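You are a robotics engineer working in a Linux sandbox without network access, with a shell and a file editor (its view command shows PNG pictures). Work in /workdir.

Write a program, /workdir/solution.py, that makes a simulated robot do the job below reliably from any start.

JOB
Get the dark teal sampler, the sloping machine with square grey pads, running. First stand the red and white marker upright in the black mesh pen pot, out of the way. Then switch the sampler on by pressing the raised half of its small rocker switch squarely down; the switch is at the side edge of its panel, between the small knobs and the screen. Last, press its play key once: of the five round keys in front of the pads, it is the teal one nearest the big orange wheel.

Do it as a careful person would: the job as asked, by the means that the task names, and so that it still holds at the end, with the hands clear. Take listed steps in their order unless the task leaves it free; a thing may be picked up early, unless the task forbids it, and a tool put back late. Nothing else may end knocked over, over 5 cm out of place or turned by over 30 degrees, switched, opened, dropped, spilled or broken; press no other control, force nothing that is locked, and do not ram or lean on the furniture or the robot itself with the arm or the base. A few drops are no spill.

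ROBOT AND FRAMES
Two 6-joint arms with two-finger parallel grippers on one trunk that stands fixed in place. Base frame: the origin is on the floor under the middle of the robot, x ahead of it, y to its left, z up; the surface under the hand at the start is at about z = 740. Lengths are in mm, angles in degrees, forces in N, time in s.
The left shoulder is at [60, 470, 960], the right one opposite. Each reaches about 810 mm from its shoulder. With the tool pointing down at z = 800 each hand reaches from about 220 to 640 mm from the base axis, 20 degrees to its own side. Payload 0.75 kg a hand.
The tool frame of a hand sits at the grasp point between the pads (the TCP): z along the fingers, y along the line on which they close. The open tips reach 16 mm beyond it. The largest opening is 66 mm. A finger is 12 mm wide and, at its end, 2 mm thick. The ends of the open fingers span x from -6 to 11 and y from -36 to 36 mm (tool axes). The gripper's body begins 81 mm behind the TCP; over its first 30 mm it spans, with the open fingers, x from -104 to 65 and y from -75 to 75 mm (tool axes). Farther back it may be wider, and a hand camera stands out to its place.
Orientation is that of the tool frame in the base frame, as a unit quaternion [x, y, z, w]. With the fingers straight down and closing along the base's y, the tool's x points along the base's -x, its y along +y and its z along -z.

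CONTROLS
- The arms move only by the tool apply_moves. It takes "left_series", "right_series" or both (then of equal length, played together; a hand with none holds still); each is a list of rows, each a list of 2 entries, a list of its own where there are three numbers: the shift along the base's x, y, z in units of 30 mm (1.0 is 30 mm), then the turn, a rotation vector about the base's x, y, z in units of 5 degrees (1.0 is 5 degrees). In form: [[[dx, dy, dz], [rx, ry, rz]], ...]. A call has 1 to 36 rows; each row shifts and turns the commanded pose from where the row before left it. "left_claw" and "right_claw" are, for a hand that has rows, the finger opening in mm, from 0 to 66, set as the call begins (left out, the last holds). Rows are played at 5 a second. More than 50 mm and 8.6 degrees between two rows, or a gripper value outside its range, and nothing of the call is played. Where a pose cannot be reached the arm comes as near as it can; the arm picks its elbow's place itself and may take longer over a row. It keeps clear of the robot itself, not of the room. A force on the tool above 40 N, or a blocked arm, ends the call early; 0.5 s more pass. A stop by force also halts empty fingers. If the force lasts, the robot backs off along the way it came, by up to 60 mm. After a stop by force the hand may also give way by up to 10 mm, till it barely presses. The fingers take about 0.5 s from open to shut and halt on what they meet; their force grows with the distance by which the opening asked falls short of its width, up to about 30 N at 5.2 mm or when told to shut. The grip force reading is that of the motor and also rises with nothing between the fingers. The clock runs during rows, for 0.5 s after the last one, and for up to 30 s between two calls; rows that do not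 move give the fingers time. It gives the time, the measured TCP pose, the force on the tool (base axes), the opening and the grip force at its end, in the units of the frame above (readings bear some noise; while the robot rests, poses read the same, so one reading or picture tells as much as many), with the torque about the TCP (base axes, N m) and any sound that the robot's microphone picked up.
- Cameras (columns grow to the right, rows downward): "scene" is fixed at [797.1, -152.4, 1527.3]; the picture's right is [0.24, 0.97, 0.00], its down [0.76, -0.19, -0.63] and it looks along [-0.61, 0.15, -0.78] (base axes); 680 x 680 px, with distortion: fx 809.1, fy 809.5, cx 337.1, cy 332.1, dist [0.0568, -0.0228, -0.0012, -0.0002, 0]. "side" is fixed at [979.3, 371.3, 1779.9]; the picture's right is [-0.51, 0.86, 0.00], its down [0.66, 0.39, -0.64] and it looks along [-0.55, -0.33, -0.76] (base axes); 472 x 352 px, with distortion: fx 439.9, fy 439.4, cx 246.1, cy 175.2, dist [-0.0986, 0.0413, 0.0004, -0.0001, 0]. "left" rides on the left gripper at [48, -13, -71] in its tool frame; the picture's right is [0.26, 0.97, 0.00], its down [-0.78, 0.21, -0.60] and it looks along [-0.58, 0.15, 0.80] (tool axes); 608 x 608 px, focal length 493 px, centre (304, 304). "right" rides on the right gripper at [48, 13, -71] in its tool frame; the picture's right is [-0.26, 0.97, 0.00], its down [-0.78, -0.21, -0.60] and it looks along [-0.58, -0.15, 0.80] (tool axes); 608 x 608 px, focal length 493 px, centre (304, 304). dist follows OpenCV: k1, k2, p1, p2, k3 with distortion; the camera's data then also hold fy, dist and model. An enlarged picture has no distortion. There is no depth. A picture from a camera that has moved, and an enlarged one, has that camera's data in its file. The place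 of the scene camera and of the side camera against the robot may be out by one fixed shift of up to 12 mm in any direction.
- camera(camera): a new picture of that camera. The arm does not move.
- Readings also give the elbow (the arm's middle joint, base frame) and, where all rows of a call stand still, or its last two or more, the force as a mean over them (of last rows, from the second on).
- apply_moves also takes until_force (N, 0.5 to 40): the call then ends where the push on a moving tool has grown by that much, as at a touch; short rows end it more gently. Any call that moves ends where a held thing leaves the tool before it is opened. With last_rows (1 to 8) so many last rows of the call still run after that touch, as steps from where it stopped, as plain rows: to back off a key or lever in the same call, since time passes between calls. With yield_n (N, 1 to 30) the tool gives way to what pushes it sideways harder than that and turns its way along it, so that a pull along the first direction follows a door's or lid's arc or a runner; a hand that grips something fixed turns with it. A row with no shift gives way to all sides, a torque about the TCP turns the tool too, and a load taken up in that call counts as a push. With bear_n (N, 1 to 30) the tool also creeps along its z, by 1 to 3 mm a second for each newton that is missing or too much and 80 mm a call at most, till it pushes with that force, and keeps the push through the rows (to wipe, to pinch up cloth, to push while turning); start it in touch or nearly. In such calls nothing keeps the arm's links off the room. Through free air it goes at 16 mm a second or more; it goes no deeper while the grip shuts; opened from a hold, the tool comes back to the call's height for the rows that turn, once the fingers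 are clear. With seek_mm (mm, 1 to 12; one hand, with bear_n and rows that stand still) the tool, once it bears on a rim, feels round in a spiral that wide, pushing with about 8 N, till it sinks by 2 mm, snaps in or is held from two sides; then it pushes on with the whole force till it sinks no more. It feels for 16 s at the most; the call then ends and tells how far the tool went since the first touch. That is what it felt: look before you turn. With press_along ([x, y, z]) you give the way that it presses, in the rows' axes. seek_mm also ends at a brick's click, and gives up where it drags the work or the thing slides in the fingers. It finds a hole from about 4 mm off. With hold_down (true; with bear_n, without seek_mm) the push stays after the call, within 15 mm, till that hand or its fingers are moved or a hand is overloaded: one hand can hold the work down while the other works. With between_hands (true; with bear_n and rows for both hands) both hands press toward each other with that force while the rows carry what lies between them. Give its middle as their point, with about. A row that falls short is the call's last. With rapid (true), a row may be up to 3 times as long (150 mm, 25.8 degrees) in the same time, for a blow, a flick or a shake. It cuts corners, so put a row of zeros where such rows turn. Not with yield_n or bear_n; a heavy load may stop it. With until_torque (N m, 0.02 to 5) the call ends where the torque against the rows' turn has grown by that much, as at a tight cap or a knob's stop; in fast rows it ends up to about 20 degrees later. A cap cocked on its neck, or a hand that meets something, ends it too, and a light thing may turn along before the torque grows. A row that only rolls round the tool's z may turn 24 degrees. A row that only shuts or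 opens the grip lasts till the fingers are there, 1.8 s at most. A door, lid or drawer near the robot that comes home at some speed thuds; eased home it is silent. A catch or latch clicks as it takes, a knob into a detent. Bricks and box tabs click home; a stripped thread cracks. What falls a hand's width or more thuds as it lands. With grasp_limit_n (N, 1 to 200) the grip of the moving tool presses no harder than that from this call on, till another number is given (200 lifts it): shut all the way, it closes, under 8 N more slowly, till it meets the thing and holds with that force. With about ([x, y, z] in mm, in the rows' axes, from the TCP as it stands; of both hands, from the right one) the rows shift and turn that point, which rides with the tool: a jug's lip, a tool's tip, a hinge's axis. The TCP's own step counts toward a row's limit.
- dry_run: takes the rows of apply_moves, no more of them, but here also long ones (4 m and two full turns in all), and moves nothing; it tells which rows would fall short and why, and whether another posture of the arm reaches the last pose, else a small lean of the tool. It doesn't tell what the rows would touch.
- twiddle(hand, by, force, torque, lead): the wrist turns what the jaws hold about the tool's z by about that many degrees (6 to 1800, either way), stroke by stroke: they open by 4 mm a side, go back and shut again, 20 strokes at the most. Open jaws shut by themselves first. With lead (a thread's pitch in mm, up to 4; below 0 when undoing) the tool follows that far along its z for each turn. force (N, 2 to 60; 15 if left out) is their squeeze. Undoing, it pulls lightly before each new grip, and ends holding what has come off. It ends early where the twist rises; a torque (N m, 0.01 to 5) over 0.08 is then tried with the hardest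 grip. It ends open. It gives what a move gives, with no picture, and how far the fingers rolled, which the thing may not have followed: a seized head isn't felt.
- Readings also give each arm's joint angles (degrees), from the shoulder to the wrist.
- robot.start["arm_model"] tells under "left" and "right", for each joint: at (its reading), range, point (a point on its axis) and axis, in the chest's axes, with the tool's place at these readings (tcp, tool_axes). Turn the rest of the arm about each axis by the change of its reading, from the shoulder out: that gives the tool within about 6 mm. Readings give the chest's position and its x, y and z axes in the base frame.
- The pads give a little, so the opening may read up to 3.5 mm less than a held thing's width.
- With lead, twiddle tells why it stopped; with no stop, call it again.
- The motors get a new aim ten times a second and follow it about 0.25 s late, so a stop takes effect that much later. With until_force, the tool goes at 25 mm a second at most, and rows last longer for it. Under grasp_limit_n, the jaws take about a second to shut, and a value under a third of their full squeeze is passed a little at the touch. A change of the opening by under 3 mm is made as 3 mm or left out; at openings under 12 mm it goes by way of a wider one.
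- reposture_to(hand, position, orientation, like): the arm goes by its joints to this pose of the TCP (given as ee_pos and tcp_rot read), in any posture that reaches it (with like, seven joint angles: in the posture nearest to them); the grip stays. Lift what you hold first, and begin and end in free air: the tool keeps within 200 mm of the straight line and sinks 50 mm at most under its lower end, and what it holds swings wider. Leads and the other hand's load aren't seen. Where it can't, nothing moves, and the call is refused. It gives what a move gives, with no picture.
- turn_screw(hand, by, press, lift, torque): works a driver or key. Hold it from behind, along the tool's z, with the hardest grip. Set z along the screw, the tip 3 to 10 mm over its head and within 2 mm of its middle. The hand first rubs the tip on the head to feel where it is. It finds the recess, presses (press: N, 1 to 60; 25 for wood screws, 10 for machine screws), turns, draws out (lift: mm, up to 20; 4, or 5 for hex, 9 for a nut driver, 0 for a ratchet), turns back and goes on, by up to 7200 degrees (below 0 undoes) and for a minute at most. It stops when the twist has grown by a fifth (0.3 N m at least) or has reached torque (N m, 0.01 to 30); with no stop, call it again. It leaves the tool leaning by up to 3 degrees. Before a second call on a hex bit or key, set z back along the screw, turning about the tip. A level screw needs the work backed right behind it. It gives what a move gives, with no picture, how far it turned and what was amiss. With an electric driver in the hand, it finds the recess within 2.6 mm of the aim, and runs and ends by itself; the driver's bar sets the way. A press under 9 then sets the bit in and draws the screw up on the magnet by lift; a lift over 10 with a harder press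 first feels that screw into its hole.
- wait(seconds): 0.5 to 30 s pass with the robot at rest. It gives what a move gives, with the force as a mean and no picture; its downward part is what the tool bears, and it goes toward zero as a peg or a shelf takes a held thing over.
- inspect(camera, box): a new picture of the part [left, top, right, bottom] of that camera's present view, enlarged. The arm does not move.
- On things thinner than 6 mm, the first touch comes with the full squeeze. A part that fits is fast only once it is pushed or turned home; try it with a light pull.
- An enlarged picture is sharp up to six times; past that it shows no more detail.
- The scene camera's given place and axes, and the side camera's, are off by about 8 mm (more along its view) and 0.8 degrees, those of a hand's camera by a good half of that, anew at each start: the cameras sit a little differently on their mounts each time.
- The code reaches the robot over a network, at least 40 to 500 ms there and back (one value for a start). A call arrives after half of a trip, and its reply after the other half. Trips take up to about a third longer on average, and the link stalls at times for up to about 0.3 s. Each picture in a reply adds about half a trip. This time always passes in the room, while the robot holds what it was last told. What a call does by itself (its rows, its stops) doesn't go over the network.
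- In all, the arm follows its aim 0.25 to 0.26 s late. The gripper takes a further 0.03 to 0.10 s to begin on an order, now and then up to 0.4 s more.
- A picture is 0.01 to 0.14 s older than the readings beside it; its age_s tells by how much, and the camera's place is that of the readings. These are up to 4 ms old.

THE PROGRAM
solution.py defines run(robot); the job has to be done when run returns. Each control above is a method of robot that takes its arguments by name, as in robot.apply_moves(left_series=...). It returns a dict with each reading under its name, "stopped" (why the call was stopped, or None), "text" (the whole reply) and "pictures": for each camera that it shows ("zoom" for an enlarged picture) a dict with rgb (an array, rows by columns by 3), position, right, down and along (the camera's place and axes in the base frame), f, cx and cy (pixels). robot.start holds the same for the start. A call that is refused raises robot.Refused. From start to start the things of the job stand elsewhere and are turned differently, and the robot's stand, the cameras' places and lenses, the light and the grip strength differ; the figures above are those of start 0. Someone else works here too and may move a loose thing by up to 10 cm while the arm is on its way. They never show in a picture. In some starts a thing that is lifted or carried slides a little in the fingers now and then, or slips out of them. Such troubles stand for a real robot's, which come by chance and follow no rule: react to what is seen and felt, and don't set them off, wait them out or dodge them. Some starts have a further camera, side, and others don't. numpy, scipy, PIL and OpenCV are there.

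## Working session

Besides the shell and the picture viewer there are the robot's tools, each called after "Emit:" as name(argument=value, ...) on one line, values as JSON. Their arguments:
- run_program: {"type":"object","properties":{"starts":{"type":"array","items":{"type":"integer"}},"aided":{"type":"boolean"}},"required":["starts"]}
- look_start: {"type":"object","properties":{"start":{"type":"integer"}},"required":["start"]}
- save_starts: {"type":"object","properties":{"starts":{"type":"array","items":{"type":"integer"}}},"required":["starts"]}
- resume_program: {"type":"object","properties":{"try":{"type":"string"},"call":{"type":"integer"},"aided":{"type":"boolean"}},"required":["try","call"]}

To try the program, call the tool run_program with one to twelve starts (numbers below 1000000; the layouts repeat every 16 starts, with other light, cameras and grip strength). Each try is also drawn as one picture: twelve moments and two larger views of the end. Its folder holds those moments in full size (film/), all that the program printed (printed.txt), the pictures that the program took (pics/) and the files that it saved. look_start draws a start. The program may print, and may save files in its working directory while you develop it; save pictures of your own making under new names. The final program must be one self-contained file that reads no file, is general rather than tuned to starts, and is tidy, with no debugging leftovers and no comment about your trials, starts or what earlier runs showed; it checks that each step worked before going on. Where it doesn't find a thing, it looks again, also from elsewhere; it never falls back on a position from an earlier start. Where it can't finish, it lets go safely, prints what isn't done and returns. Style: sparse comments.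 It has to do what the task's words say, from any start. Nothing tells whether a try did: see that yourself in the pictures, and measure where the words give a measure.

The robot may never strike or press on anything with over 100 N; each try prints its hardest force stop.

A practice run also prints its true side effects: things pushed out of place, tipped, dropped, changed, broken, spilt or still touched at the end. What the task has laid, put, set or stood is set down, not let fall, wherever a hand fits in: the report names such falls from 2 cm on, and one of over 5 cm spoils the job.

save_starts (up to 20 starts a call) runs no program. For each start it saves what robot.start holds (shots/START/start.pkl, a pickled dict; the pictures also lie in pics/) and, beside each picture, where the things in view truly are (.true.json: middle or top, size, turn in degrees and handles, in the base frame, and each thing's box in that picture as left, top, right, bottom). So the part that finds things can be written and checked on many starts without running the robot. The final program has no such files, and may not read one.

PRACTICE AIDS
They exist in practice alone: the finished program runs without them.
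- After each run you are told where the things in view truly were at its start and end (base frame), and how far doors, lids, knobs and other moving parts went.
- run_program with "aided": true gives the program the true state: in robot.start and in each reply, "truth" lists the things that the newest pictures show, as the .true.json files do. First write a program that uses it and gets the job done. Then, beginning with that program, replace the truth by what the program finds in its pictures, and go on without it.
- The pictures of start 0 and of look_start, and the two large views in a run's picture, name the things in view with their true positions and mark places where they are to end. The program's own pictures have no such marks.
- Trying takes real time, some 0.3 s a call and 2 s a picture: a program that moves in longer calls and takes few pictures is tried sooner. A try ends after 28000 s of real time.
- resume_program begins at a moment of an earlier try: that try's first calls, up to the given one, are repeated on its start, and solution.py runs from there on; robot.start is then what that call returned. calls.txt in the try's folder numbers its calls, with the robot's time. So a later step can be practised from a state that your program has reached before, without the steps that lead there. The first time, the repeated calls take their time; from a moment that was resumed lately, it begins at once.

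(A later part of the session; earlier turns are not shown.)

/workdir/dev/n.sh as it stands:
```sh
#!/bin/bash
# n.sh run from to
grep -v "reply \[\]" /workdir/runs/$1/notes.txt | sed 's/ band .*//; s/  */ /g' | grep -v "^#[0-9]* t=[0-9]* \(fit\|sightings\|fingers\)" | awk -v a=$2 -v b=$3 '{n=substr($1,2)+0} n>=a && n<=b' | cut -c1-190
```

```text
truly, parts that move: sampler power switch turns from -12 (shut) to 12 (open) degrees: -12 at the start, -12 to 12 on the way, 12 at the end; sampler play key slides from 0 (shut) to 2 (open) mm: -0 at the start, -0 to 2 on the way, -0 at the end; computer mouse scroll wheel turns from 0 (shut) to 360 (open) degrees: -0 at the start, -0 to -0 on the way, -0 at the end; midi keyboard high d key turns from 0 (shut) to 3 (open) degrees: -0 at the start, -0 to -0 on the way, -0 at the end; midi keyboard high g key turns from 0 (shut) to 3 (open) degrees: -0 at the start, -0 to -0 on the way, -0 at the end; midi keyboard high e key turns from 0 (shut) to 3 (open) degrees: -0 at the start, -0 to -0 on the way, -0 at the end; midi keyboard high f key turns from 0 (shut) to 3 (open) degrees: -0 at the start, -0 to -0 on the way, -0 at the end; sampler tempo wheel turns from 0 (shut) to 270 (open) degrees: 90 at the start, 90 to 90 on the way, 90 at the end
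press l 7 clicks 1
press r 5 clicks 1
The play key clicked once.
Done: the marker stands in the pot, the sampler is on and its play key was pressed.
calls 76 pics 22 cpu 17

start 249: the program ran to its end; ended at 234 s after 81 calls; force stops 0; side effects: none; picture: runs/045_start249/film.png
truly, at the start (base frame, mm): marker pen middle [253.0, 185.0, 749.0], turned -111.0 degrees; pen pot top [368.0, 230.0, 744.0], turned -116.0 degrees; sampler power switch middle [618.0, 67.0, 822.0], turned to -12.0 degrees (shut -12.0, open 12.0); sampler play key middle [564.0, -146.0, 807.0], slid to -0.0 (shut 0.0, open 2.0); pen pot middle [368.0, 230.0, 789.0], turned -116.0 degrees; drinking glass middle [516.0, 286.0, 799.0], turned -90.0 degrees; sampler tempo wheel middle [514.0, 0.0, 814.0], turned to 90.0 degrees (shut 0.0, open 270.0); sampler bar key middle [516.0, -46.0, 806.0], slid to -0.0 (shut 0.0, open 2.0); sampler step key middle [525.0, -66.0, 806.0], slid to -0.0 (shut 0.0, open 2.0); sampler tap key middle [535.0, -86.0, 806.0], slid to -0.0 (shut 0.0, open 2.0); sampler record gain knob middle [563.0, 41.0, 823.0], turned to 135.0 degrees (shut 0.0, open 270.0); computer mouse scroll wheel middle [392.0, 420.0, 767.0], turned to -0.0 degrees (shut 0.0, open 360.0); sampler loop key middle [539.0, -35.0, 808.0], slid to -0.0 (shut 0.0, open 2.0); sampler song key middle [549.0, -55.0, 808.0], slid to -0.0 (shut 0.0, open 2.0); sampler undo key middle [544.0, -106.0, 806.0], slid to -0.0 (shut 0.0, open 2.0); computer mouse middle [365.0, 419.0, 761.0], turned -92.0 degrees
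truly, at the end (base frame, mm): marker pen middle [368.0, 231.0, 811.0], turned 94.0 degrees; sampler power switch middle [619.0, 67.0, 823.0], turned to 12.0 degrees (shut -12.0, open 12.0); sampler play key middle [564.0, -146.0, 807.0], slid to -0.0 (shut 0.0, open 2.0); computer mouse scroll wheel middle [392.0, 420.0, 767.0], turned to -0.0 degrees (shut 0.0, open 360.0); computer mouse middle [365.0, 419.0, 761.0], turned -92.0 degrees; charging pad middle [462.0, 500.0, 745.0], turned -90.0 degrees; pen pot middle [368.0, 230.0, 789.0], turned -116.0 degrees; pad controller pad eleven middle [518.0, -554.0, 762.0], slid to -0.0 (shut 0.0, open 2.0); computer keyboard right key middle [316.0, 635.0, 747.0], slid to -0.0 (shut 0.0, open 2.0); computer keyboard up key middle [337.0, 639.0, 748.0], slid to -0.0 (shut 0.0, open 2.0); drinking glass middle [516.0, 286.0, 799.0], turned -90.0 degrees; computer keyboard close bracket key middle [378.0, 647.0, 751.0], slid to -0.0 (shut 0.0, open 2.0); computer keyboard enter key middle [356.0, 654.0, 750.0], slid to -0.0 (shut 0.0, open 2.0); computer keyboard delete key middle [399.0, 651.0, 753.0], slid to -0.0 (shut 0.0, open 2.0); computer keyboard down key middle [312.0, 656.0, 747.0], slid to -0.0 (shut 0.0, open 2.0); computer keyboard slash key middle [333.0, 660.0, 748.0], slid to -0.0 (shut 0.0, open 2.0)
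truly, parts that move: sampler power switch turns from -12 (shut) to 12 (open) degrees: -12 at the start, -12 to 12 on the way, 12 at the end; sampler play key slides from 0 (shut) to 2 (open) mm: -0 at the start, -0 to 2 on the way, -0 at the end; sampler tempo wheel turns from 0 (shut) to 270 (open) degrees: 90 at the start, 90 to 90 on the way, 90 at the end; sampler bar key slides from 0 (shut) to 2 (open) mm: -0 at the start, -0 to -0 on the way, -0 at the end; sampler step key slides from 0 (shut) to 2 (open) mm: -0 at the start, -0 to -0 on the way, -0 at the end; sampler tap key slides from 0 (shut) to 2 (open) mm: -0 at the start, -0 to -0 on the way, -0 at the end; sampler record gain knob turns from 0 (shut) to 270 (open) degrees: 135 at the start, 135 to 135 on the way, 135 at the end; computer mouse scroll wheel turns from 0 (shut) to 360 (open) degrees: -0 at the start, -0 to -0 on the way, -0 at the end
lost in follow_marker
press l 7 clicks 1
press r 5 clicks 1
The play key clicked once.
Done: the marker stands in the pot, the sampler is on and its play key was pressed.
calls 82 pics 24 cpu 17

start 251: the program ran to its end; ended at 214 s after 77 calls; force stops 0; side effects: none; picture: runs/045_start251/film.png
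truly, at the start (base frame, mm): marker pen middle [325.0, 118.0, 749.0], turned -151.0 degrees; pen pot top [398.0, 262.0, 744.0], turned -150.0 degrees; sampler power switch middle [618.0, 17.0, 822.0], turned to -12.0 degrees (shut -12.0, open 12.0); sampler play key middle [564.0, -196.0, 807.0], slid to -0.0 (shut 0.0, open 2.0); sampler tempo wheel middle [514.0, -50.0, 814.0], turned to 90.0 degrees (shut 0.0, open 270.0); sampler bar key middle [516.0, -96.0, 806.0], slid to -0.0 (shut 0.0, open 2.0); pen pot middle [398.0, 262.0, 789.0], turned -150.0 degrees; sampler step key middle [525.0, -116.0, 806.0], slid to -0.0 (shut 0.0, open 2.0); sampler loop key middle [540.0, -85.0, 808.0], slid to -0.0 (shut 0.0, open 2.0); sampler tap key middle [535.0, -135.0, 806.0], slid to -0.0 (shut 0.0, open 2.0); sampler song key middle [549.0, -105.0, 808.0], slid to -0.0 (shut 0.0, open 2.0); sampler undo key middle [544.0, -155.0, 806.0], slid to -0.0 (shut 0.0, open 2.0); sampler trim key middle [558.0, -125.0, 808.0], slid to -0.0 (shut 0.0, open 2.0); sampler record gain knob middle [563.0, -8.0, 823.0], turned to 135.0 degrees (shut 0.0, open 270.0); sampler volume knob middle [579.0, -42.0, 823.0], turned to 135.0 degrees (shut 0.0, open 270.0); sampler load key middle [567.0, -144.0, 808.0], slid to -0.0 (shut 0.0, open 2.0)
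truly, at the end (base frame, mm): marker pen middle [407.0, 277.0, 810.0], turned 60.0 degrees; pen pot top [398.0, 262.0, 744.0], turned -150.0 degrees; sampler power switch middle [618.0, 17.0, 823.0], turned to 12.0 degrees (shut -12.0, open 12.0); sampler play key middle [564.0, -196.0, 807.0], slid to -0.0 (shut 0.0, open 2.0); computer mouse scroll wheel middle [392.0, 371.0, 767.0], turned to -0.0 degrees (shut 0.0, open 360.0); computer mouse middle [365.0, 369.0, 761.0], turned -92.0 degrees; charging pad middle [462.0, 450.0, 745.0], turned -90.0 degrees; computer keyboard enter key middle [356.0, 604.0, 750.0], slid to -0.0 (shut 0.0, open 2.0); pen pot middle [398.0, 262.0, 789.0], turned -150.0 degrees; pad controller pad eleven middle [518.0, -604.0, 762.0], slid to -0.0 (shut 0.0, open 2.0); drinking glass middle [516.0, 236.0, 799.0], turned -90.0 degrees; midi keyboard middle d key middle [626.0, 428.0, 794.0], turned to -0.0 degrees (shut 0.0, open 3.0); midi keyboard tenor a key middle [631.0, 498.0, 794.0], turned to -0.0 degrees (shut 0.0, open 3.0); sampler save key middle [614.0, -305.0, 807.0], slid to -0.0 (shut 0.0, open 2.0); sampler erase key middle [631.0, -341.0, 807.0], slid to -0.0 (shut 0.0, open 2.0); midi keyboard middle c key middle [638.0, 453.0, 794.0], turned to -0.0 degrees (shut 0.0, open 3.0)
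truly, parts that move: sampler power switch turns from -12 (shut) to 12 (open) degrees: -12 at the start, -12 to 12 on the way, 12 at the end; sampler play key slides from 0 (shut) to 2 (open) mm: -0 at the start, -0 to 2 on the way, -0 at the end; sampler tempo wheel turns from 0 (shut) to 270 (open) degrees: 90 at the start, 90 to 90 on the way, 90 at the end; sampler bar key slides from 0 (shut) to 2 (open) mm: -0 at the start, -0 to -0 on the way, -0 at the end; sampler step key slides from 0 (shut) to 2 (open) mm: -0 at the start, -0 to -0 on the way, -0 at the end; sampler loop key slides from 0 (shut) to 2 (open) mm: -0 at the start, -0 to -0 on the way, -0 at the end; sampler tap key slides from 0 (shut) to 2 (open) mm: -0 at the start, -0 to -0 on the way, -0 at the end; sampler song key slides from 0 (shut) to 2 (open) mm: -0 at the start, -0 to -0 on the way, -0 at the end
press l 7 clicks 1
press r 5 clicks 1
The play key clicked once.
Done: the marker stands in the pot, the sampler is on and its play key was pressed.
calls 78 pics 22 cpu 18

start 258: the program ran to its end; ended at 236 s after 83 calls; force stops 0; side effects: none; picture: runs/045_start258/film.png
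truly, at the start (base frame, mm): marker pen middle [304.0, 139.0, 749.0], turned -158.0 degrees; pen pot top [305.0, 251.0, 744.0], turned 153.0 degrees; sampler power switch middle [568.0, 17.0, 822.0], turned to -12.0 degrees (shut -12.0, open 12.0); sampler play key middle [514.0, -196.0, 807.0], slid to -0.0 (shut 0.0, open 2.0); sampler tempo wheel middle [464.0, -50.0, 814.0], turned to 90.0 degrees (shut 0.0, open 270.0); sampler bar key middle [466.0, -96.0, 806.0], slid to -0.0 (shut 0.0, open 2.0); sampler step key middle [475.0, -116.0, 806.0], slid to -0.0 (shut 0.0, open 2.0); sampler loop key middle [489.0, -85.0, 808.0], slid to -0.0 (shut 0.0, open 2.0); sampler tap key middle [485.0, -136.0, 806.0], slid to -0.0 (shut 0.0, open 2.0); sampler song key middle [499.0, -105.0, 808.0], slid to -0.0 (shut 0.0, open 2.0); pen pot middle [305.0, 251.0, 789.0], turned 153.0 degrees; sampler undo key middle [494.0, -155.0, 806.0], slid to -0.0 (shut 0.0, open 2.0); sampler trim key middle [508.0, -125.0, 808.0], slid to -0.0 (shut 0.0, open 2.0); sampler record gain knob middle [513.0, -9.0, 823.0], turned to 135.0 degrees (shut 0.0, open 270.0); sampler volume knob middle [529.0, -42.0, 823.0], turned to 135.0 degrees (shut 0.0, open 270.0); sampler attack slider middle [538.0, -77.0, 820.0], slid to 8.0 (shut 0.0, open 50.0)
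truly, at the end (base frame, mm): marker pen middle [305.0, 251.0, 811.0], turned 78.0 degrees; sampler power switch middle [569.0, 17.0, 823.0], turned to 12.0 degrees (shut -12.0, open 12.0); sampler play key middle [514.0, -196.0, 807.0], slid to -0.0 (shut 0.0, open 2.0); computer mouse scroll wheel middle [342.0, 370.0, 767.0], turned to -0.0 degrees (shut 0.0, open 360.0); computer mouse middle [315.0, 369.0, 761.0], turned -92.0 degrees; charging pad middle [412.0, 450.0, 745.0], turned -90.0 degrees; pen pot middle [305.0, 251.0, 789.0], turned 153.0 degrees; computer keyboard enter key middle [306.0, 604.0, 750.0], slid to -0.0 (shut 0.0, open 2.0); sampler erase key middle [581.0, -341.0, 807.0], slid to -0.0 (shut 0.0, open 2.0); sampler save key middle [564.0, -305.0, 807.0], slid to -0.0 (shut 0.0, open 2.0); pad controller pad eleven middle [468.0, -604.0, 762.0], slid to -0.0 (shut 0.0, open 2.0); midi keyboard middle d key middle [576.0, 428.0, 794.0], turned to -0.0 degrees (shut 0.0, open 3.0); sampler record key middle [547.0, -268.0, 807.0], slid to -0.0 (shut 0.0, open 2.0); midi keyboard tenor a key middle [581.0, 498.0, 794.0], turned to -0.0 degrees (shut 0.0, open 3.0); drinking glass middle [466.0, 236.0, 799.0], turned -90.0 degrees; midi keyboard middle c key middle [588.0, 453.0, 794.0], turned to -0.0 degrees (shut 0.0, open 3.0)
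truly, parts that move: sampler power switch turns from -12 (shut) to 12 (open) degrees: -12 at the start, -12 to 12 on the way, 12 at the end; sampler play key slides from 0 (shut) to 2 (open) mm: -0 at the start, -0 to 2 on the way, -0 at the end; sampler tempo wheel turns from 0 (shut) to 270 (open) degrees: 90 at the start, 90 to 90 on the way, 90 at the end; sampler bar key slides from 0 (shut) to 2 (open) mm: -0 at the start, -0 to -0 on the way, -0 at the end; sampler step key slides from 0 (shut) to 2 (open) mm: -0 at the start, -0 to -0 on the way, -0 at the end; sampler loop key slides from 0 (shut) to 2 (open) mm: -0 at the start, -0 to -0 on the way, -0 at the end; sampler tap key slides from 0 (shut) to 2 (open) mm: -0 at the start, -0 to -0 on the way, -0 at the end; sampler song key slides from 0 (shut) to 2 (open) mm: -0 at the start, -0 to -0 on the way, -0 at the end
lost in follow_marker
press l 7 clicks 1
press r 5 clicks 1
The play key clicked once.
Done: the marker stands in the pot, the sampler is on and its play key was pressed.
calls 84 pics 25 cpu 18
```

```bash
cd /workdir && ls src dev && dev/n.sh 045_start224 0 60; ls runs/045_start224 runs/045_start224/pics; cat runs/045_start224/calls.txt
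```

```text
dev:
ba.py
cam.py
cover.py
e1.py
e2.py
e3.py
e4.py
err.py
err2.py
f1.py
f2.py
f3.py
fake.py
final_a.py
fing.py
fr.py
fr2.py
fr3.py
g.py
g2.py
g3.py
held.pkl
held.py
held2.py
held3.py
hv.py
hv2.py
hv3.py
hv4.py
hv5.py
k1.py
k2.py
k3.py
k4.py
k5.py
k6.py
ka.py
kb.py
kc.py
kd.py
kin.py
lag.py
lg.py
lift.py
lying.pkl
m1.py
m2.py
montage.py
n.sh
panel.py
paths.py
pics.py
r1.py
ref.pkl
scr.py
show.py
spy.py
src_v1
src_v2
src_v3
src_v4
src_v5
src_v6
st.py
t1.py
t2.py
t3.py
t4.py
t5.py
t6.py
t7.py
t8.py
truth.py
x1.py
x2.py
x3.py
x4.py
xlib.py
y1.py
z1.py
z2.py
z3.py

src:
10_base.py
20_panel.py
30_things.py
40_arm.py
45_plans.py
50_job.py
#2 t=1 anchor left True aim-read [ 0.1 -11.6 -3.6 0.1 -2. -0.5]
#3 t=6 travel l [ 5. -16.5 102.7 -0. 93.9 -0.1] at [ 330.5 447. 1085. ] miss [ 0.4 0.6 -0. ]
#4 t=7 anchor right True aim-read [ -0.8 -11.5 -3.4 0.8 -2.3 -0.5]
#5 t=13 travel r [ 5. -16.5 102.7 -0. 93.9 -0. ] at [ 330.2 -447.2 1086. ] miss [ 0.3 -0.6 1. ]
#7 t=13 find_pot [329. 207. 740.] 0.70 m [245. 64. 749.]/-83
#7 t=13 find_pot [327. 204. 740.] 0.63 m [245. 64. 749.]/-83
#7 t=13 find_pot [330. 207. 740.] 0.69 m [245. 64. 749.]/-83
#7 t=13 find_pot [327. 204. 740.] 0.63 m [245. 64. 749.]/-83
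#7 t=13 find_pot [ 579. -171. 740.] 0.33 m [245. 64. 749.]/-83
#7 t=13 find_pot [316. 190. 740.] 0.85 m [245. 64. 749.]/-83
#7 t=13 find_marker [241. 79.6 749. ] m [245. 64. 749.]/-83
#8 t=21 travel l [42.2 33. 69.8 38.3 47. 44.9] at [452. -8.7 970.5] miss [-1.8 0.7 -0.4]
#10 t=27 travel l [ 55.8 44.6 42.7 -4.8 52.9 127.5] at [453.1 -86.7 990.7] miss [-0.7 -1.4 -1.8]
#13 t=41 travel l [ 57.6 38.1 58.5 -35.1 51.9 -90. ] at [477.9 -21.8 984.6] miss [ 0.2 -1.3 1.1]
#15 t=46 travel l [ 59.2 27.7 95.1 -87. 29.8 -27.8] at [446.2 16.9 935.6] miss [ 0. 0.6 -2. ]
#17 t=51 travel l [ 68. 48.9 51.2 -22. 83.5 -109. ] at [334.1 -13.1 875.6] miss [-1. -0.5 1.5]
#19 t=56 travel l [ 57.9 11.3 95. -22.1 78.7 -104.3] at [330.3 176.9 973.2] miss [-0.1 0.1 0.4]
#20 t=56 find_pot [334. 200. 738.7] 0.77 m [245. 64. 749.]/-83 p [332. 196. 789.]/130
#21 t=60 travel l [ 80.4 10.2 107.3 -33.4 54.1 -122.8] at [217.8 72.6 932.2] miss [0.6 1.3 0.1]
#22 t=60 find_marker [248.6 65.8 747.7] m [245. 64. 749.]/-83 p [332. 196. 789.]/130
#22 t=60 pick plan left 32 [256.7 23.2 758.8] held [-105. 0. 38. 26. -0. 5.] lean 14
#22 t=60 pick plan right 27 [257. 21.7 759.2] held [-101. 0. 51. 25. -0. 3.] lean 14
#22 t=60 pick plan left 32 [256.7 23.2 758.8] held [-105. 0. 38. 26. -0. 5.] lean 14
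#24 t=75 travel l [ 62.1 54.5 51.5 7.7 92.2 156.5] at [271.6 10.2 813.7] miss [-0.9 -0.3 -1.7]
#25 t=75 MARK -0.04 [206.1 408.8 747.7] ax [ 13. -99. 0.] moved [345.7 345.7] m [197. -10. 749.]/-87 p [332. 196. 789.]/130
#25 t=75 LOST follow_marker
#27 t=79 line l [272.5 10.5 815.3] miss [-0.2 0.4 -0.9] [0.3 0.1 0.1] F [4.6, -8.1, -6.5] op 41.9 el 51
#28 t=84 travel l [ 51.3 10.8 106.6 33.2 53.4 84.3] at [257.1 83.8 929.6] miss [-0.2 0.5 -1.9]
#29 t=84 find_marker False m [197. -10. 749.]/-87 p [332. 196. 789.]/130
#30 t=89 travel l [ 67.6 -19.7 126.7 -3. 33. 164.5] at [ 206.5 131. 1019. ] miss [-0. 1.1 -2.8]
#31 t=89 find_marker [200.4 -10.1 747.7] m [197. -10. 749.]/-87 p [332. 196. 789.]/130
#31 t=89 pick plan left inf None False
#31 t=89 pick plan right inf None False
#32 t=97 travel l [ 5. -16.5 102.7 -0. 93.9 -0.1] at [ 328.7 446.2 1086.8] miss [-1.4 -0.2 1.8]
runs/045_start224:
calls.txt
film
film.png
log.pkl
notes.txt
pics
printed.txt
solution.py

runs/045_start224/pics:
000_left.json
000_left.png
000_right.json
000_right.png
000_scene.json
000_scene.png
000_side.json
000_side.png
007_scene.json
007_scene.png
008_side.json
008_side.png
011_left.json
011_left.png
014_left.json
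014_left.png
019_left.json
019_left.png
021_left.json
021_left.png
024_left.json
024_left.png
027_left.json
027_left.png
029_left.json
029_left.png
033_left.json
033_left.png
039_left.json
039_left.png
041_left.json
041_left.png
1 1.2 s reposture_to
2 6.1 s apply_moves
3 7.2 s reposture_to
4 13.0 s apply_moves
5 13.3 s camera
6 14.0 s camera
7 21.3 s apply_moves
8 21.7 s camera
9 26.6 s apply_moves
10 27.0 s camera
11 35.6 s apply_moves
12 40.9 s apply_moves
13 41.3 s camera
14 45.5 s apply_moves
15 45.9 s camera
16 50.9 s apply_moves
17 51.3 s camera
18 56.3 s apply_moves
19 56.7 s camera
20 60.3 s apply_moves
21 60.7 s camera
22 71.2 s apply_moves
23 75.3 s apply_moves
24 75.7 s camera
25 77.7 s apply_moves
26 79.0 s apply_moves
27 84.0 s apply_moves
28 84.4 s camera
29 88.9 s apply_moves
30 89.2 s camera
31 97.3 s apply_moves
```

```bash
cd /workdir && cat src/45_plans.py; cat dev/g3.py
```

```text
# ---------------------------------------------------------------- plans

def hand_gap(arm, q):
    position, axes = arm.pose(q)
    return arm.desk.room(position + HAND @ axes.T)


def strain(q):
    """The cost of a nearly straight elbow or wrist."""
    return max(50 - q[2] / DEG, 0) + 0.35 * max(36 - q[4] / DEG, 0)


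def grasps(ends):
    """Cost, position and axes of grasps, best near the cap's end with the fingers slanting along the marker."""
    tips = both_fingers(FINGER_TIP, 2 * MARKER_RADIUS) - [3, 0, 0]
    found = []
    for top, from_end, slant, lean in product((1, 0), (24, 60), (28, 21, 14, 7, 0), (0, 7, -7, 14, -14, 21, -21)):
        down = unit((ends[1 - top] - ends[top]) * [1, 1, 0])
        axes = rot(down * lean * DEG) @ frame(np.sin(slant * DEG) * down - np.cos(slant * DEG) * UP, -down)
        depth = (MARKER_RADIUS - 1 + (tips @ axes[2]).min()) / axes[2, 2]
        cost = 0.4 * abs(21 - slant) + 0.06 * lean ** 2 + 15 * (1 - top) + 4 * (from_end - 24)
        found.append((cost, ends[top] + from_end * down - axes @ [3, 0, depth], axes))
    return sorted(found, key=lambda grasp: grasp[0])


def reach_cost(arm, position, axes):
    """How awkward it is to go down to a grasp; infinite where it cannot be done."""
    postures = [arm.solve(position - back * axes[:, 2], axes) for back in (0, 60)]
    if any(q is None or arm.clearance(q, AJAR) < 3 for q in postures):
        return np.inf
    gap = min(hand_gap(arm, q) for q in postures)
    return 0.25 * max(24 - gap, 0) ** 2 + strain(postures[0]) if gap > 6 else np.inf


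def stand_plan(arm, held, near=None):
    """Cost, position and axes that stand the held marker on the pot's floor.

    Where the hand would pass too low over the desk, the marker leans away from it, toward the pot's wall.
    """
    top, foot = sorted(held, key=np.linalg.norm)
    down = unit(foot - top)
    lean = np.clip(22 * DEG - np.arctan2(down[2], -down[0]), 0, 15 * DEG)
    aside = np.interp(lean / DEG, (3, 7, 15), (0, 9, -4))
    best = np.inf, None, None
    for ahead in heading(np.arange(0, 360, 10) * DEG):
        across, spot = np.cross(UP, ahead), arm.desk.pot + POT_FLOOR * UP + aside * ahead
        axes = rot(across * lean) @ frame(-UP, across) @ frame(down, np.array([0.0, -1, 0])).T
        position = spot - axes @ foot
        postures = [arm.solve(position + shift, axes) for shift in (0, 125 * UP, 20 * UP - 60 * axes[:, 2])]
        if any(q is None or arm.clearance(q, AJAR, both_fingers(FINGER_TIP, AJAR)) < 2 for q in postures):
            continue
        cost = 1.2 * lean / DEG + max(30 - min(hand_gap(arm, q) for q in postures), 0)
        cost += sum(3 * abs(q[3]) + strain(q) for q in postures[:2])
        cost += 0 if near is None else 20 * np.abs(postures[1] - near).max()
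        best = min(best, (cost, position, axes), key=lambda plan: plan[0])
    return best


def pick_plan(arm, ends):
    """Cost, position and axes of the best grasp; one that calls for a second grasp is the last resort."""
    best, standing = (np.inf, None, None), {}
    for cost, position, axes in grasps(ends):
        if cost >= best[0]:
            break
        cost += reach_cost(arm, position, axes)
        if cost < best[0]:
            held = (ends - position) @ axes
            hold = round(abs(held[1, 2] - held[0, 2]) / 5), round(np.abs(held[:, 0]).max() / 30)
            if hold not in standing:
                standing[hold] = min(stand_plan(arm, held)[0], 250)
            best = min(best, (cost + standing[hold], position, axes), key=lambda plan: plan[0])
    return best


def lay_plan(arm, near, headings):
    """Cost, position and axes that lay the held marker on an open spot near a place, far from the desk's edge."""
    best = np.inf, None, None
    for x, y, ahead in product(range(-30, 121, 30), range(-90, 91, 30), heading(headings)):
        axes = frame(ahead, -UP) @ frame(arm.load[-1] - arm.load[0], UP).T
        position = [near[0] + x, near[1] + y, arm.desk.table + MARKER_RADIUS + 2] - axes @ arm.load.mean(0)
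        marker = position + arm.load @ axes.T
        cost = 0.15 * np.hypot(x, y) + max(STAND_FRONT + 140 - marker[:, 0].min(), 0)
        cost -= 2 * arm.desk.room(marker + 40 * UP)
        if cost < best[0]:
            postures = [arm.solve(position + height * UP, axes) for height in (0, 25, POT_HEIGHT + 25)]
            if all(q is not None and arm.clearance(q, AJAR, arm.load) > 6 for q in postures):
                cost += 8 * np.abs(postures[1] - arm.posture).max() + 4 * max(25 - arm.gap(postures[1]), 0)
                best = min(best, (cost + strain(postures[2]), position, axes), key=lambda plan: plan[0])
    return best


def touching_point(axes, normal, finger):
    """The point of one open finger's tip that meets a surface first."""
    middle = (FINGER_TIP.mean(0) + [0, WIDE / 2, 0]) * [1, finger, 1]
    return middle + np.clip(-normal @ axes / 0.25, -1, 1) * [4.8, 1.1, 0]


def press_plan(arm, point, styles):
    """Cost, tool axes and touching point for a press with one open finger, the other standing clear."""
    normal, target = arm.desk.axes[:, 2], arm.desk.on_panel(point)
    best = np.inf, None, None
    square = frame(-normal, (arm.shoulder - target) * [1, 1, 0])
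    for (cost, tilt, lean), swing, finger in product(styles, range(-84, 85, 12), (1, -1)):
        cost += 0.03 * abs(swing)
        if cost >= best[0]:
            continue
        axes = rot(swing * DEG * normal) @ square @ rot(np.array([finger * lean, -tilt, 0]) * DEG)
        tip = touching_point(axes, normal, finger)
        postures = [arm.solve(target + height * normal - axes @ tip, axes) for height in (-3, 50)]
        if all(q is not None for q in postures):
            gap = arm.clearance(postures[0], WIDE, (FINGER_TIP + [0, WIDE / 2, 0]) * [1, -finger, 1])
            if gap > 3:
                cost += 1.5 * max(10 - gap, 0) + strain(postures[0])
                best = min(best, (cost, axes, tip), key=lambda plan: plan[0])
    return best
from g import *
def follow(a,path,free=True):
    a.gaps.append(min(map(a.gap,path))); a.rows.append(len(path)); a.read=path[-1]
Arm.follow=follow; Arm.anchor=lambda a: setattr(a,'anchored',True)
rng=np.random.default_rng(int(sys.argv[2]) if len(sys.argv)>2 else 0)
for s in range(16):
    job,ends=setup(s); d=job.desk
    if sys.argv[1]=='moved':
        while True:
            e=ends.mean(0)+rng.uniform(30,100)*heading(rng.uniform(0,7))+np.outer([-67.5,67.5],heading(rng.uniform(0,7)))
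            if d.room(np.linspace(*e,9)+30*UP)>22 and e[:,0].min()>210: ends=e; break
    for a in job.arms: a.gaps=[]; a.rows=[]; a.park()
    t=time.time()
    (cost,p,Rr),arm=min(((pick_plan(a,ends),a) for a in job.arms),key=lambda x:x[0][0])
    if p is None: print(s,'no pick',ends.round()); continue
    arm.read=arm.solve(p,Rr); arm.claw=0; arm.opening=17; arm.load=np.linspace(*(ends-p)@Rr,8); job.marker=ends.mean(0); arm.gaps=[]; arm.rows=[]
    held=arm.load[[0,-1]]; t1=time.time(); job.lift(arm); t2=time.time(); P,A=arm.pose(); m=P+held@A.T
    c,spot,axes=stand_plan(arm,held)
    if spot is not None: arm.travel(arm.solve(spot+125*UP-axes@max(held,key=np.linalg.norm),axes))
    print(s,arm.side[0],'cost %.0f slant %.0f lean %.0f'%(cost,np.arcsin(abs(held[1,2]-held[0,2])/135)/DEG,np.arcsin(Rr[2,1])/DEG),ends.mean(0)[:2].round(),'->',m.mean(0)[:2].round(),'minx %.0f'%m[:,0].min(),'room %.0f'%d.room(np.linspace(*m,9)*[1,1,0]+790*UP),'lean %.0f'%(np.arcsin(A[2,1])/DEG),'turn %.0f'%(np.linalg.norm(rotvec(A@Rr.T))/DEG),'gaps',np.round(arm.gaps),arm.rows,'stand %.0f'%c,'%.1f %.1fs'%(t1-t,t2-t1))
```

```bash
cd /workdir && cat src/50_job.py
```

```text
# ---------------------------------------------------------------- the job

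class Job:
    def __init__(self, robot):
        self.robot, self.desk = robot, Desk()
        self.arms = [Arm(robot, side, self.desk) for side in ("left", "right")]
        self.fixed = [name for name in robot.start["pictures"] if name not in ("left", "right")]
        self.first_views = [View(robot.start["pictures"][name]) for name in self.fixed + ["right", "left"]]
        self.marker = None

    def overview(self):
        """The fixed cameras' views with both arms out of the way."""
        for arm in self.arms:
            arm.park()
        return [View(self.robot.camera(camera=name)["pictures"][name]) for name in self.fixed]

    def lookouts(self):
        """Ever more views of the desk: from the fixed cameras, then from each hand high above it."""
        yield from self.overview()
        for arm in self.arms:
            for x, y in ((340, 230), (340, 0), (480, -60), (480, 200), (340, -200), (380, 440)):
                self.make_way(arm)
                view = arm.look_at(np.array([x, y * np.sign(arm.shoulder[1]), self.desk.table]), 400)
                if view:
                    yield view

    def make_way(self, arm):
        for other in self.arms:
            if other is not arm:
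                other.park()

    def find_sampler(self):
        for view in chain(self.first_views, self.lookouts()):
            found = find_panel(view, TABLE_GUESS)
            if found:
                axes, sight = view.axes @ found[0], view.axes @ found[1]
                origin = view.position + sight * (TABLE_GUESS + PANEL_HEIGHT - view.position[2]) / sight[2]
                self.desk.set_sampler(origin, np.arctan2(axes[1, 0], axes[0, 0]))
                return
        raise Unfinished("the sampler was not found")

    def refit(self):
        """Fit the errors of both arms and the sampler's pose to all sightings."""
        arms = [arm for arm in self.arms if arm.sightings]

        def misfits(x):
            parts = [arm.misfits(errors, x[:3], x[3]) for arm, errors in zip(arms, x[4:].reshape(-1, 12))]
            return np.r_[np.concatenate(parts), (x[2] - PANEL_HEIGHT - TABLE_GUESS) / 10]

        guess = np.concatenate([self.desk.origin, [self.desk.yaw]] + [arm.errors for arm in arms])
        scale = np.concatenate([[10, 10, 10, DEG]] + [arm.ERROR_SPREAD for arm in arms])
        x = least_squares(misfits, guess, x_scale=scale, loss="soft_l1", f_scale=2, max_nfev=40).x
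        self.desk.set_sampler(x[:3], x[3])
        for arm, errors in zip(arms, x[4:].reshape(-1, 12)):
            arm.errors = errors

    def sight_panel(self, arm, view):
        """Add a hand's view of the panel to the calibration, if it shows the panel where it can be."""
        found = view and find_panel(view, self.desk.table)
        if found:
            turn, shift, middle = found
            if np.linalg.norm(view.position + view.axes @ (turn @ middle + shift) - self.desk.on_panel(middle)) < 110:
                arm.sightings.append((arm.read, *found))
                self.refit()

    def calibrate(self, arm):
        tried = []
        while len(arm.sightings) < 4:
            if len(tried) > 9:
                raise Unfinished(f"the {arm.side} camera does not get the sampler's panel in view")
            self.sight_panel(arm, arm.look_at(self.desk.on_panel(PANEL_MIDDLE), 290, tried))
            tried.append(arm.posture)
        for x, y in product((330, 390), (0, -120, -240, 120)):
            view = arm.look_at(np.array([x, y, self.desk.table]), 220)
            if view and arm.mark_fingers(view):
                self.refit()
                return
        raise Unfinished(f"the {arm.side} camera does not make out its fingertips")

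    def choose(self, cost, what):
        """The arm that does something at the least cost, made ready for it."""
        def total(arm):
            if arm.finger_marks:
                return cost(arm)
            return cost(arm) + 10 if arm.viewpoints(self.desk.on_panel(PANEL_MIDDLE), 290) else np.inf

        while True:
            least, arm = min(((total(arm), arm) for arm in self.arms), key=lambda pair: pair[0])
            if least == np.inf:
                raise Unfinished(f"neither hand can get at {what}")
            self.make_way(arm)
            if arm.finger_marks:
                return arm
            self.calibrate(arm)

    def nearest(self, *places):
        return self.choose(lambda arm: np.linalg.norm(places - arm.shoulder, axis=1).sum() / 10, "the sampler")

    def seek(self, find, hints, *others):
        """Go to one hinted place after another till a hand's camera finds the thing there."""
        for hint in hints:
            arm, tried = self.nearest(hint, *others), []
            for distance in (270, 370):
                view = arm.look_at(hint, distance, tried)
                found = find(view, hint) if view else None
                if found is not None:
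                    return found
                tried.append(arm.posture)
        return None

    def pot_hints(self, views=()):
        """Likely places of the pot: from the given views, best first, and then from ever new ones."""
        known = sorted((find_pot(view, self.desk.table) for view in views), key=lambda hint: -hint[1])
        for place, score in chain(known, (find_pot(view, self.desk.table) for view in self.lookouts())):
            if score > 0.4:
                yield place

    def marker_hints(self, views=()):
        for view in chain(views, self.lookouts()):
            ends = find_marker(view, self.desk.table)
            if ends is not None and np.hypot(*ends.mean(0)[:2]) < REACH:
                yield ends.mean(0)

    def survey(self):
        """Rough places of the sampler, the glass, the pot and the marker."""
        self.find_sampler()
        views = self.overview()
        self.desk.glasses = [glass for view in views for glass in find_glasses(view, self.desk.table)]
        self.desk.pot = next(self.pot_hints(views + self.first_views), None)
        self.marker = next(self.marker_hints(views + self.first_views), None)
        if self.desk.pot is None or self.marker is None:
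            raise Unfinished("the pot or the marker was not found")

    def locate_pot(self):
        def find(view, hint):
            place, score = find_pot(view, self.desk.table, hint, 130)
            return place if score > 0.5 else None

        hints = (place + POT_HEIGHT / 2 * UP for place in chain([self.desk.pot], self.pot_hints()))
        pot = self.seek(find, hints, self.marker)
        if pot is None:
            raise Unfinished("the pot was not found")
        self.desk.pot = pot

    def locate_marker(self):
        return self.seek(lambda view, hint: find_marker(view, self.desk.table),
                         chain([self.marker], self.marker_hints()), self.desk.pot)

    def pick(self, arm, ends):
        """Take the marker, following what the camera sees on the way down."""
        _, position, axes = pick_plan(arm, ends)
        arm.claw = AJAR
        arm.travel(arm.solve(position - 60 * axes[:, 2], axes))

        def follow_marker(slack):
            nonlocal ends, position
            seen, match = fit_marker(arm.look(), ends, UP)
            if match < 0.3 or np.linalg.norm(seen - ends, axis=1).max() > slack:
                raise Lost
            held_end = np.linalg.norm(ends - position, axis=1).argmin()
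            position, ends = position + (seen - ends)[held_end] * [1, 1, 0], seen

        try:
            follow_marker(12)
            arm.settle(position - 22 * axes[:, 2], axes, (2.5, 4), axes[:, 2])
            follow_marker(12)
            arm.line(position, axes, 8, free=False)
            follow_marker(7)
            arm.grip(0)
            if not 12 < arm.opening < 24:
                raise Lost
        except Lost:
            arm.grip(AJAR)
            arm.line(position - 60 * axes[:, 2], axes, free=False)
            raise
        at, turned = arm.pose()
        arm.load = np.linspace(*(ends - at) @ turned, 8)

    def lift(self, arm):
        """Carry the marker low from the desk's edge to an open spot, and raise it there past the pot's rim."""
        at, turned = arm.pose()
        arm.line(at + 25 * UP, turned, 10, free=False)
        along = turned @ (arm.load[-1] - arm.load[0])
        _, position, axes = lay_plan(arm, self.marker, np.arctan2(along[1], along[0]) + np.array([0, -30, 30]) * DEG)
        if position is not None:
            at, turned = position, axes
            arm.travel(arm.solve(at + 25 * UP, turned))
        arm.line(at + (POT_HEIGHT + 25) * UP, turned, free=False)

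    def measure_hold(self, arm, view):
        """The ends of the held marker in the tool frame, as the camera shows them now."""
        (position, axes), pads = arm.pose(), np.array([3, 0, 8])
        held = arm.load[[0, -1]] - pads
        slid = [(held + shift * unit(held[1] - held[0])) @ rot([0, -swing * DEG, 0]) + np.outer(aside, [0, 1, 0])
                for swing, shift, *aside in product(range(-16, 41, 2), range(-8, 9, 4), (-2, 0, 2), (-2, 0, 2))]
        ends, match = fit_marker(view, position + (pads + held) @ axes.T, axes[:, 1], position + (pads + slid) @ axes.T)
        if match > 0.4:
            arm.load = np.linspace(*(ends - position) @ axes, 8)
        return arm.load[[0, -1]]

    def pot_stays(self, arm, view):
        """Look down past the held marker at the pot, and from elsewhere if it does not show in its place."""
        pot, posture, (position, axes) = self.desk.pot, arm.posture, arm.pose()
        view.hide(marker_parts(position + arm.load[[0, -1]] @ axes.T))
        seen, score = find_pot(view, self.desk.table, pot, 130)
        if score < 0.28 or np.linalg.norm(seen - pot) > 9:
            self.locate_pot()
            if np.linalg.norm(self.desk.pot - pot) > 7:
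                return False
            arm.travel(posture)
        return True

    def hover(self, arm):
        """Bring the held marker upright over the pot; gives the tool's pose for standing it, or None if it cannot."""
        near, held = None, arm.load[[0, -1]]
        for _ in range(5):
            _, position, axes = stand_plan(arm, held, near)
            if position is None:
                return None
            near = arm.solve(position + 125 * UP, axes)
            arm.travel(near)
            view = arm.look()
            before, held = held, self.measure_hold(arm, view)
            if self.pot_stays(arm, view) and np.linalg.norm(held - before, axis=1).max() < 7:
                return position, axes
        return None

    def stand(self, arm, position, axes):
        """Lower the held marker onto the pot's floor and let go."""
        for height in (105, 25):
            arm.settle(position + height * UP, axes, (5, 6))
        foot = max(self.measure_hold(arm, arm.look()), key=np.linalg.norm)
        position[2] = self.desk.pot[2] + POT_FLOOR + 1 - axes[2] @ foot
        arm.line(position, axes, 6, free=False)
        arm.release()
        arm.line(position + 20 * UP - 60 * axes[:, 2], axes, free=False)

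    def lay_down(self, arm):
        _, position, axes = lay_plan(arm, self.marker, np.arange(0, 360, 45) * DEG)
        if position is None:
            raise Unfinished("there is no room to lay the marker down")
        self.marker = position + axes @ arm.load.mean(0)
        arm.travel(arm.solve(position + 70 * UP, axes))
        arm.settle(position + 20 * UP, axes, (5, 4))
        arm.line(position, axes, 6, free=False)
        arm.release()
        arm.line(position + 70 * UP, axes, free=False)

    def marker_stands(self):
        arm, views, tried = self.nearest(self.desk.pot, self.marker), [], []
        for _ in range(3):
            view = arm.look_at(self.desk.pot + POT_HEIGHT * UP, 250, tried)
            if view is None:
                break
            pot, score = find_pot(view, self.desk.table, self.desk.pot, 130)
            if score > 0.45:
                self.desk.pot = pot
            if any(stands_in_pot([view, other], self.desk.pot) for other in views):
                return True
            views.append(view)
            tried.append(arm.posture)
        return False

    def stow_marker(self):
        self.locate_pot()
        for _ in range(8):
            ends = self.locate_marker()
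            if ends is None:
                if self.marker_stands():
                    return
                raise Unfinished("the marker was not found")
            self.marker = ends.mean(0)
            arm = self.choose(lambda arm: pick_plan(arm, ends)[0], "the marker")
            try:
                self.pick(arm, ends)
            except Lost:
                continue
            try:
                self.lift(arm)
                plan = self.hover(arm)
                if plan is None:
                    self.lay_down(arm)
                    continue
                self.stand(arm, *plan)
            except Lost:
                self.marker = arm.pose()[0] * [1, 1, 0] + self.desk.table * UP
            if self.marker_stands():
                return
        raise Unfinished("the marker would not stay in the hand")

    def press(self, what, point, styles, depth, drift=0):
        """Push into the panel to that depth under the point, with a drift toward the shoulder; tells the arm."""
        arm = self.choose(lambda arm: 3 * press_plan(arm, point, styles)[0], what)
        _, axes, tip = press_plan(arm, point, styles)
        normal, target = self.desk.axes[:, 2], self.desk.on_panel(point)
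        way, touch = drift * frame(normal, arm.shoulder - target)[:, 0] - normal, target - axes @ tip
        arm.claw, arm.clicks = WIDE, 0
        arm.poise(touch, axes, way)
        at, turned = arm.pose()
        arm.follow(arm.straight(at + ((at - touch) @ normal + depth) * way, turned, 1), free=False)
        return arm

    def screen_lit(self, arm):
        tried = []
        for _ in range(2):
            view = arm.look_at(self.desk.on_panel(SCREEN_SIGHT), 330, tried)
            if view and screen_glow(view, self.desk) > 0.4:
                return True
            tried.append(arm.posture)
        return False

    def switch_on(self):
        for depth in (7, 9, 11, 11):
            arm = self.press("the switch", ROCKER, ROCKER_STYLES, depth)
            at, turned = arm.pose()
            for height, step in ((23, 6), (52, 15)):
                arm.line(at + height * self.desk.axes[:, 2], turned, step, free=False)
            if self.screen_lit(arm):
                return
        raise Unfinished("the screen stays dark")

    def play(self):
        for depth in (5, 7.5, 10, 10):
            arm = self.press("the play key", PLAY_KEY, KEY_STYLES, depth, KEY_DRIFT)
            arm.spring_back()
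            if arm.clicks:
                print("The play key clicked", "once." if arm.clicks == 1 else f"{arm.clicks} times in one push.")
                return
        raise Unfinished("the key does not click")

    def withdraw(self):
        for arm in self.arms:
            try:
                if len(arm.load):
                    self.lay_down(arm)
                arm.park()
            except (Unfinished, Lost, self.robot.Refused) as trouble:
                print(f"The {arm.side} hand is not withdrawn:", trouble)


def run(robot):
    job = Job(robot)
    steps = [("the marker is not in the pot", job.stow_marker), ("the sampler is not switched on", job.switch_on),
             ("the play key is not pressed", job.play)]
    try:
        job.survey()
        while steps:
            steps[0][1]()
            steps.pop(0)
        print("Done: the marker stands in the pot, the sampler is on and its play key was pressed.")
    except (Unfinished, robot.Refused) as trouble:
        print(f"Stopped, as {trouble}:", ", ".join(text for text, _ in steps))
    job.withdraw()
```

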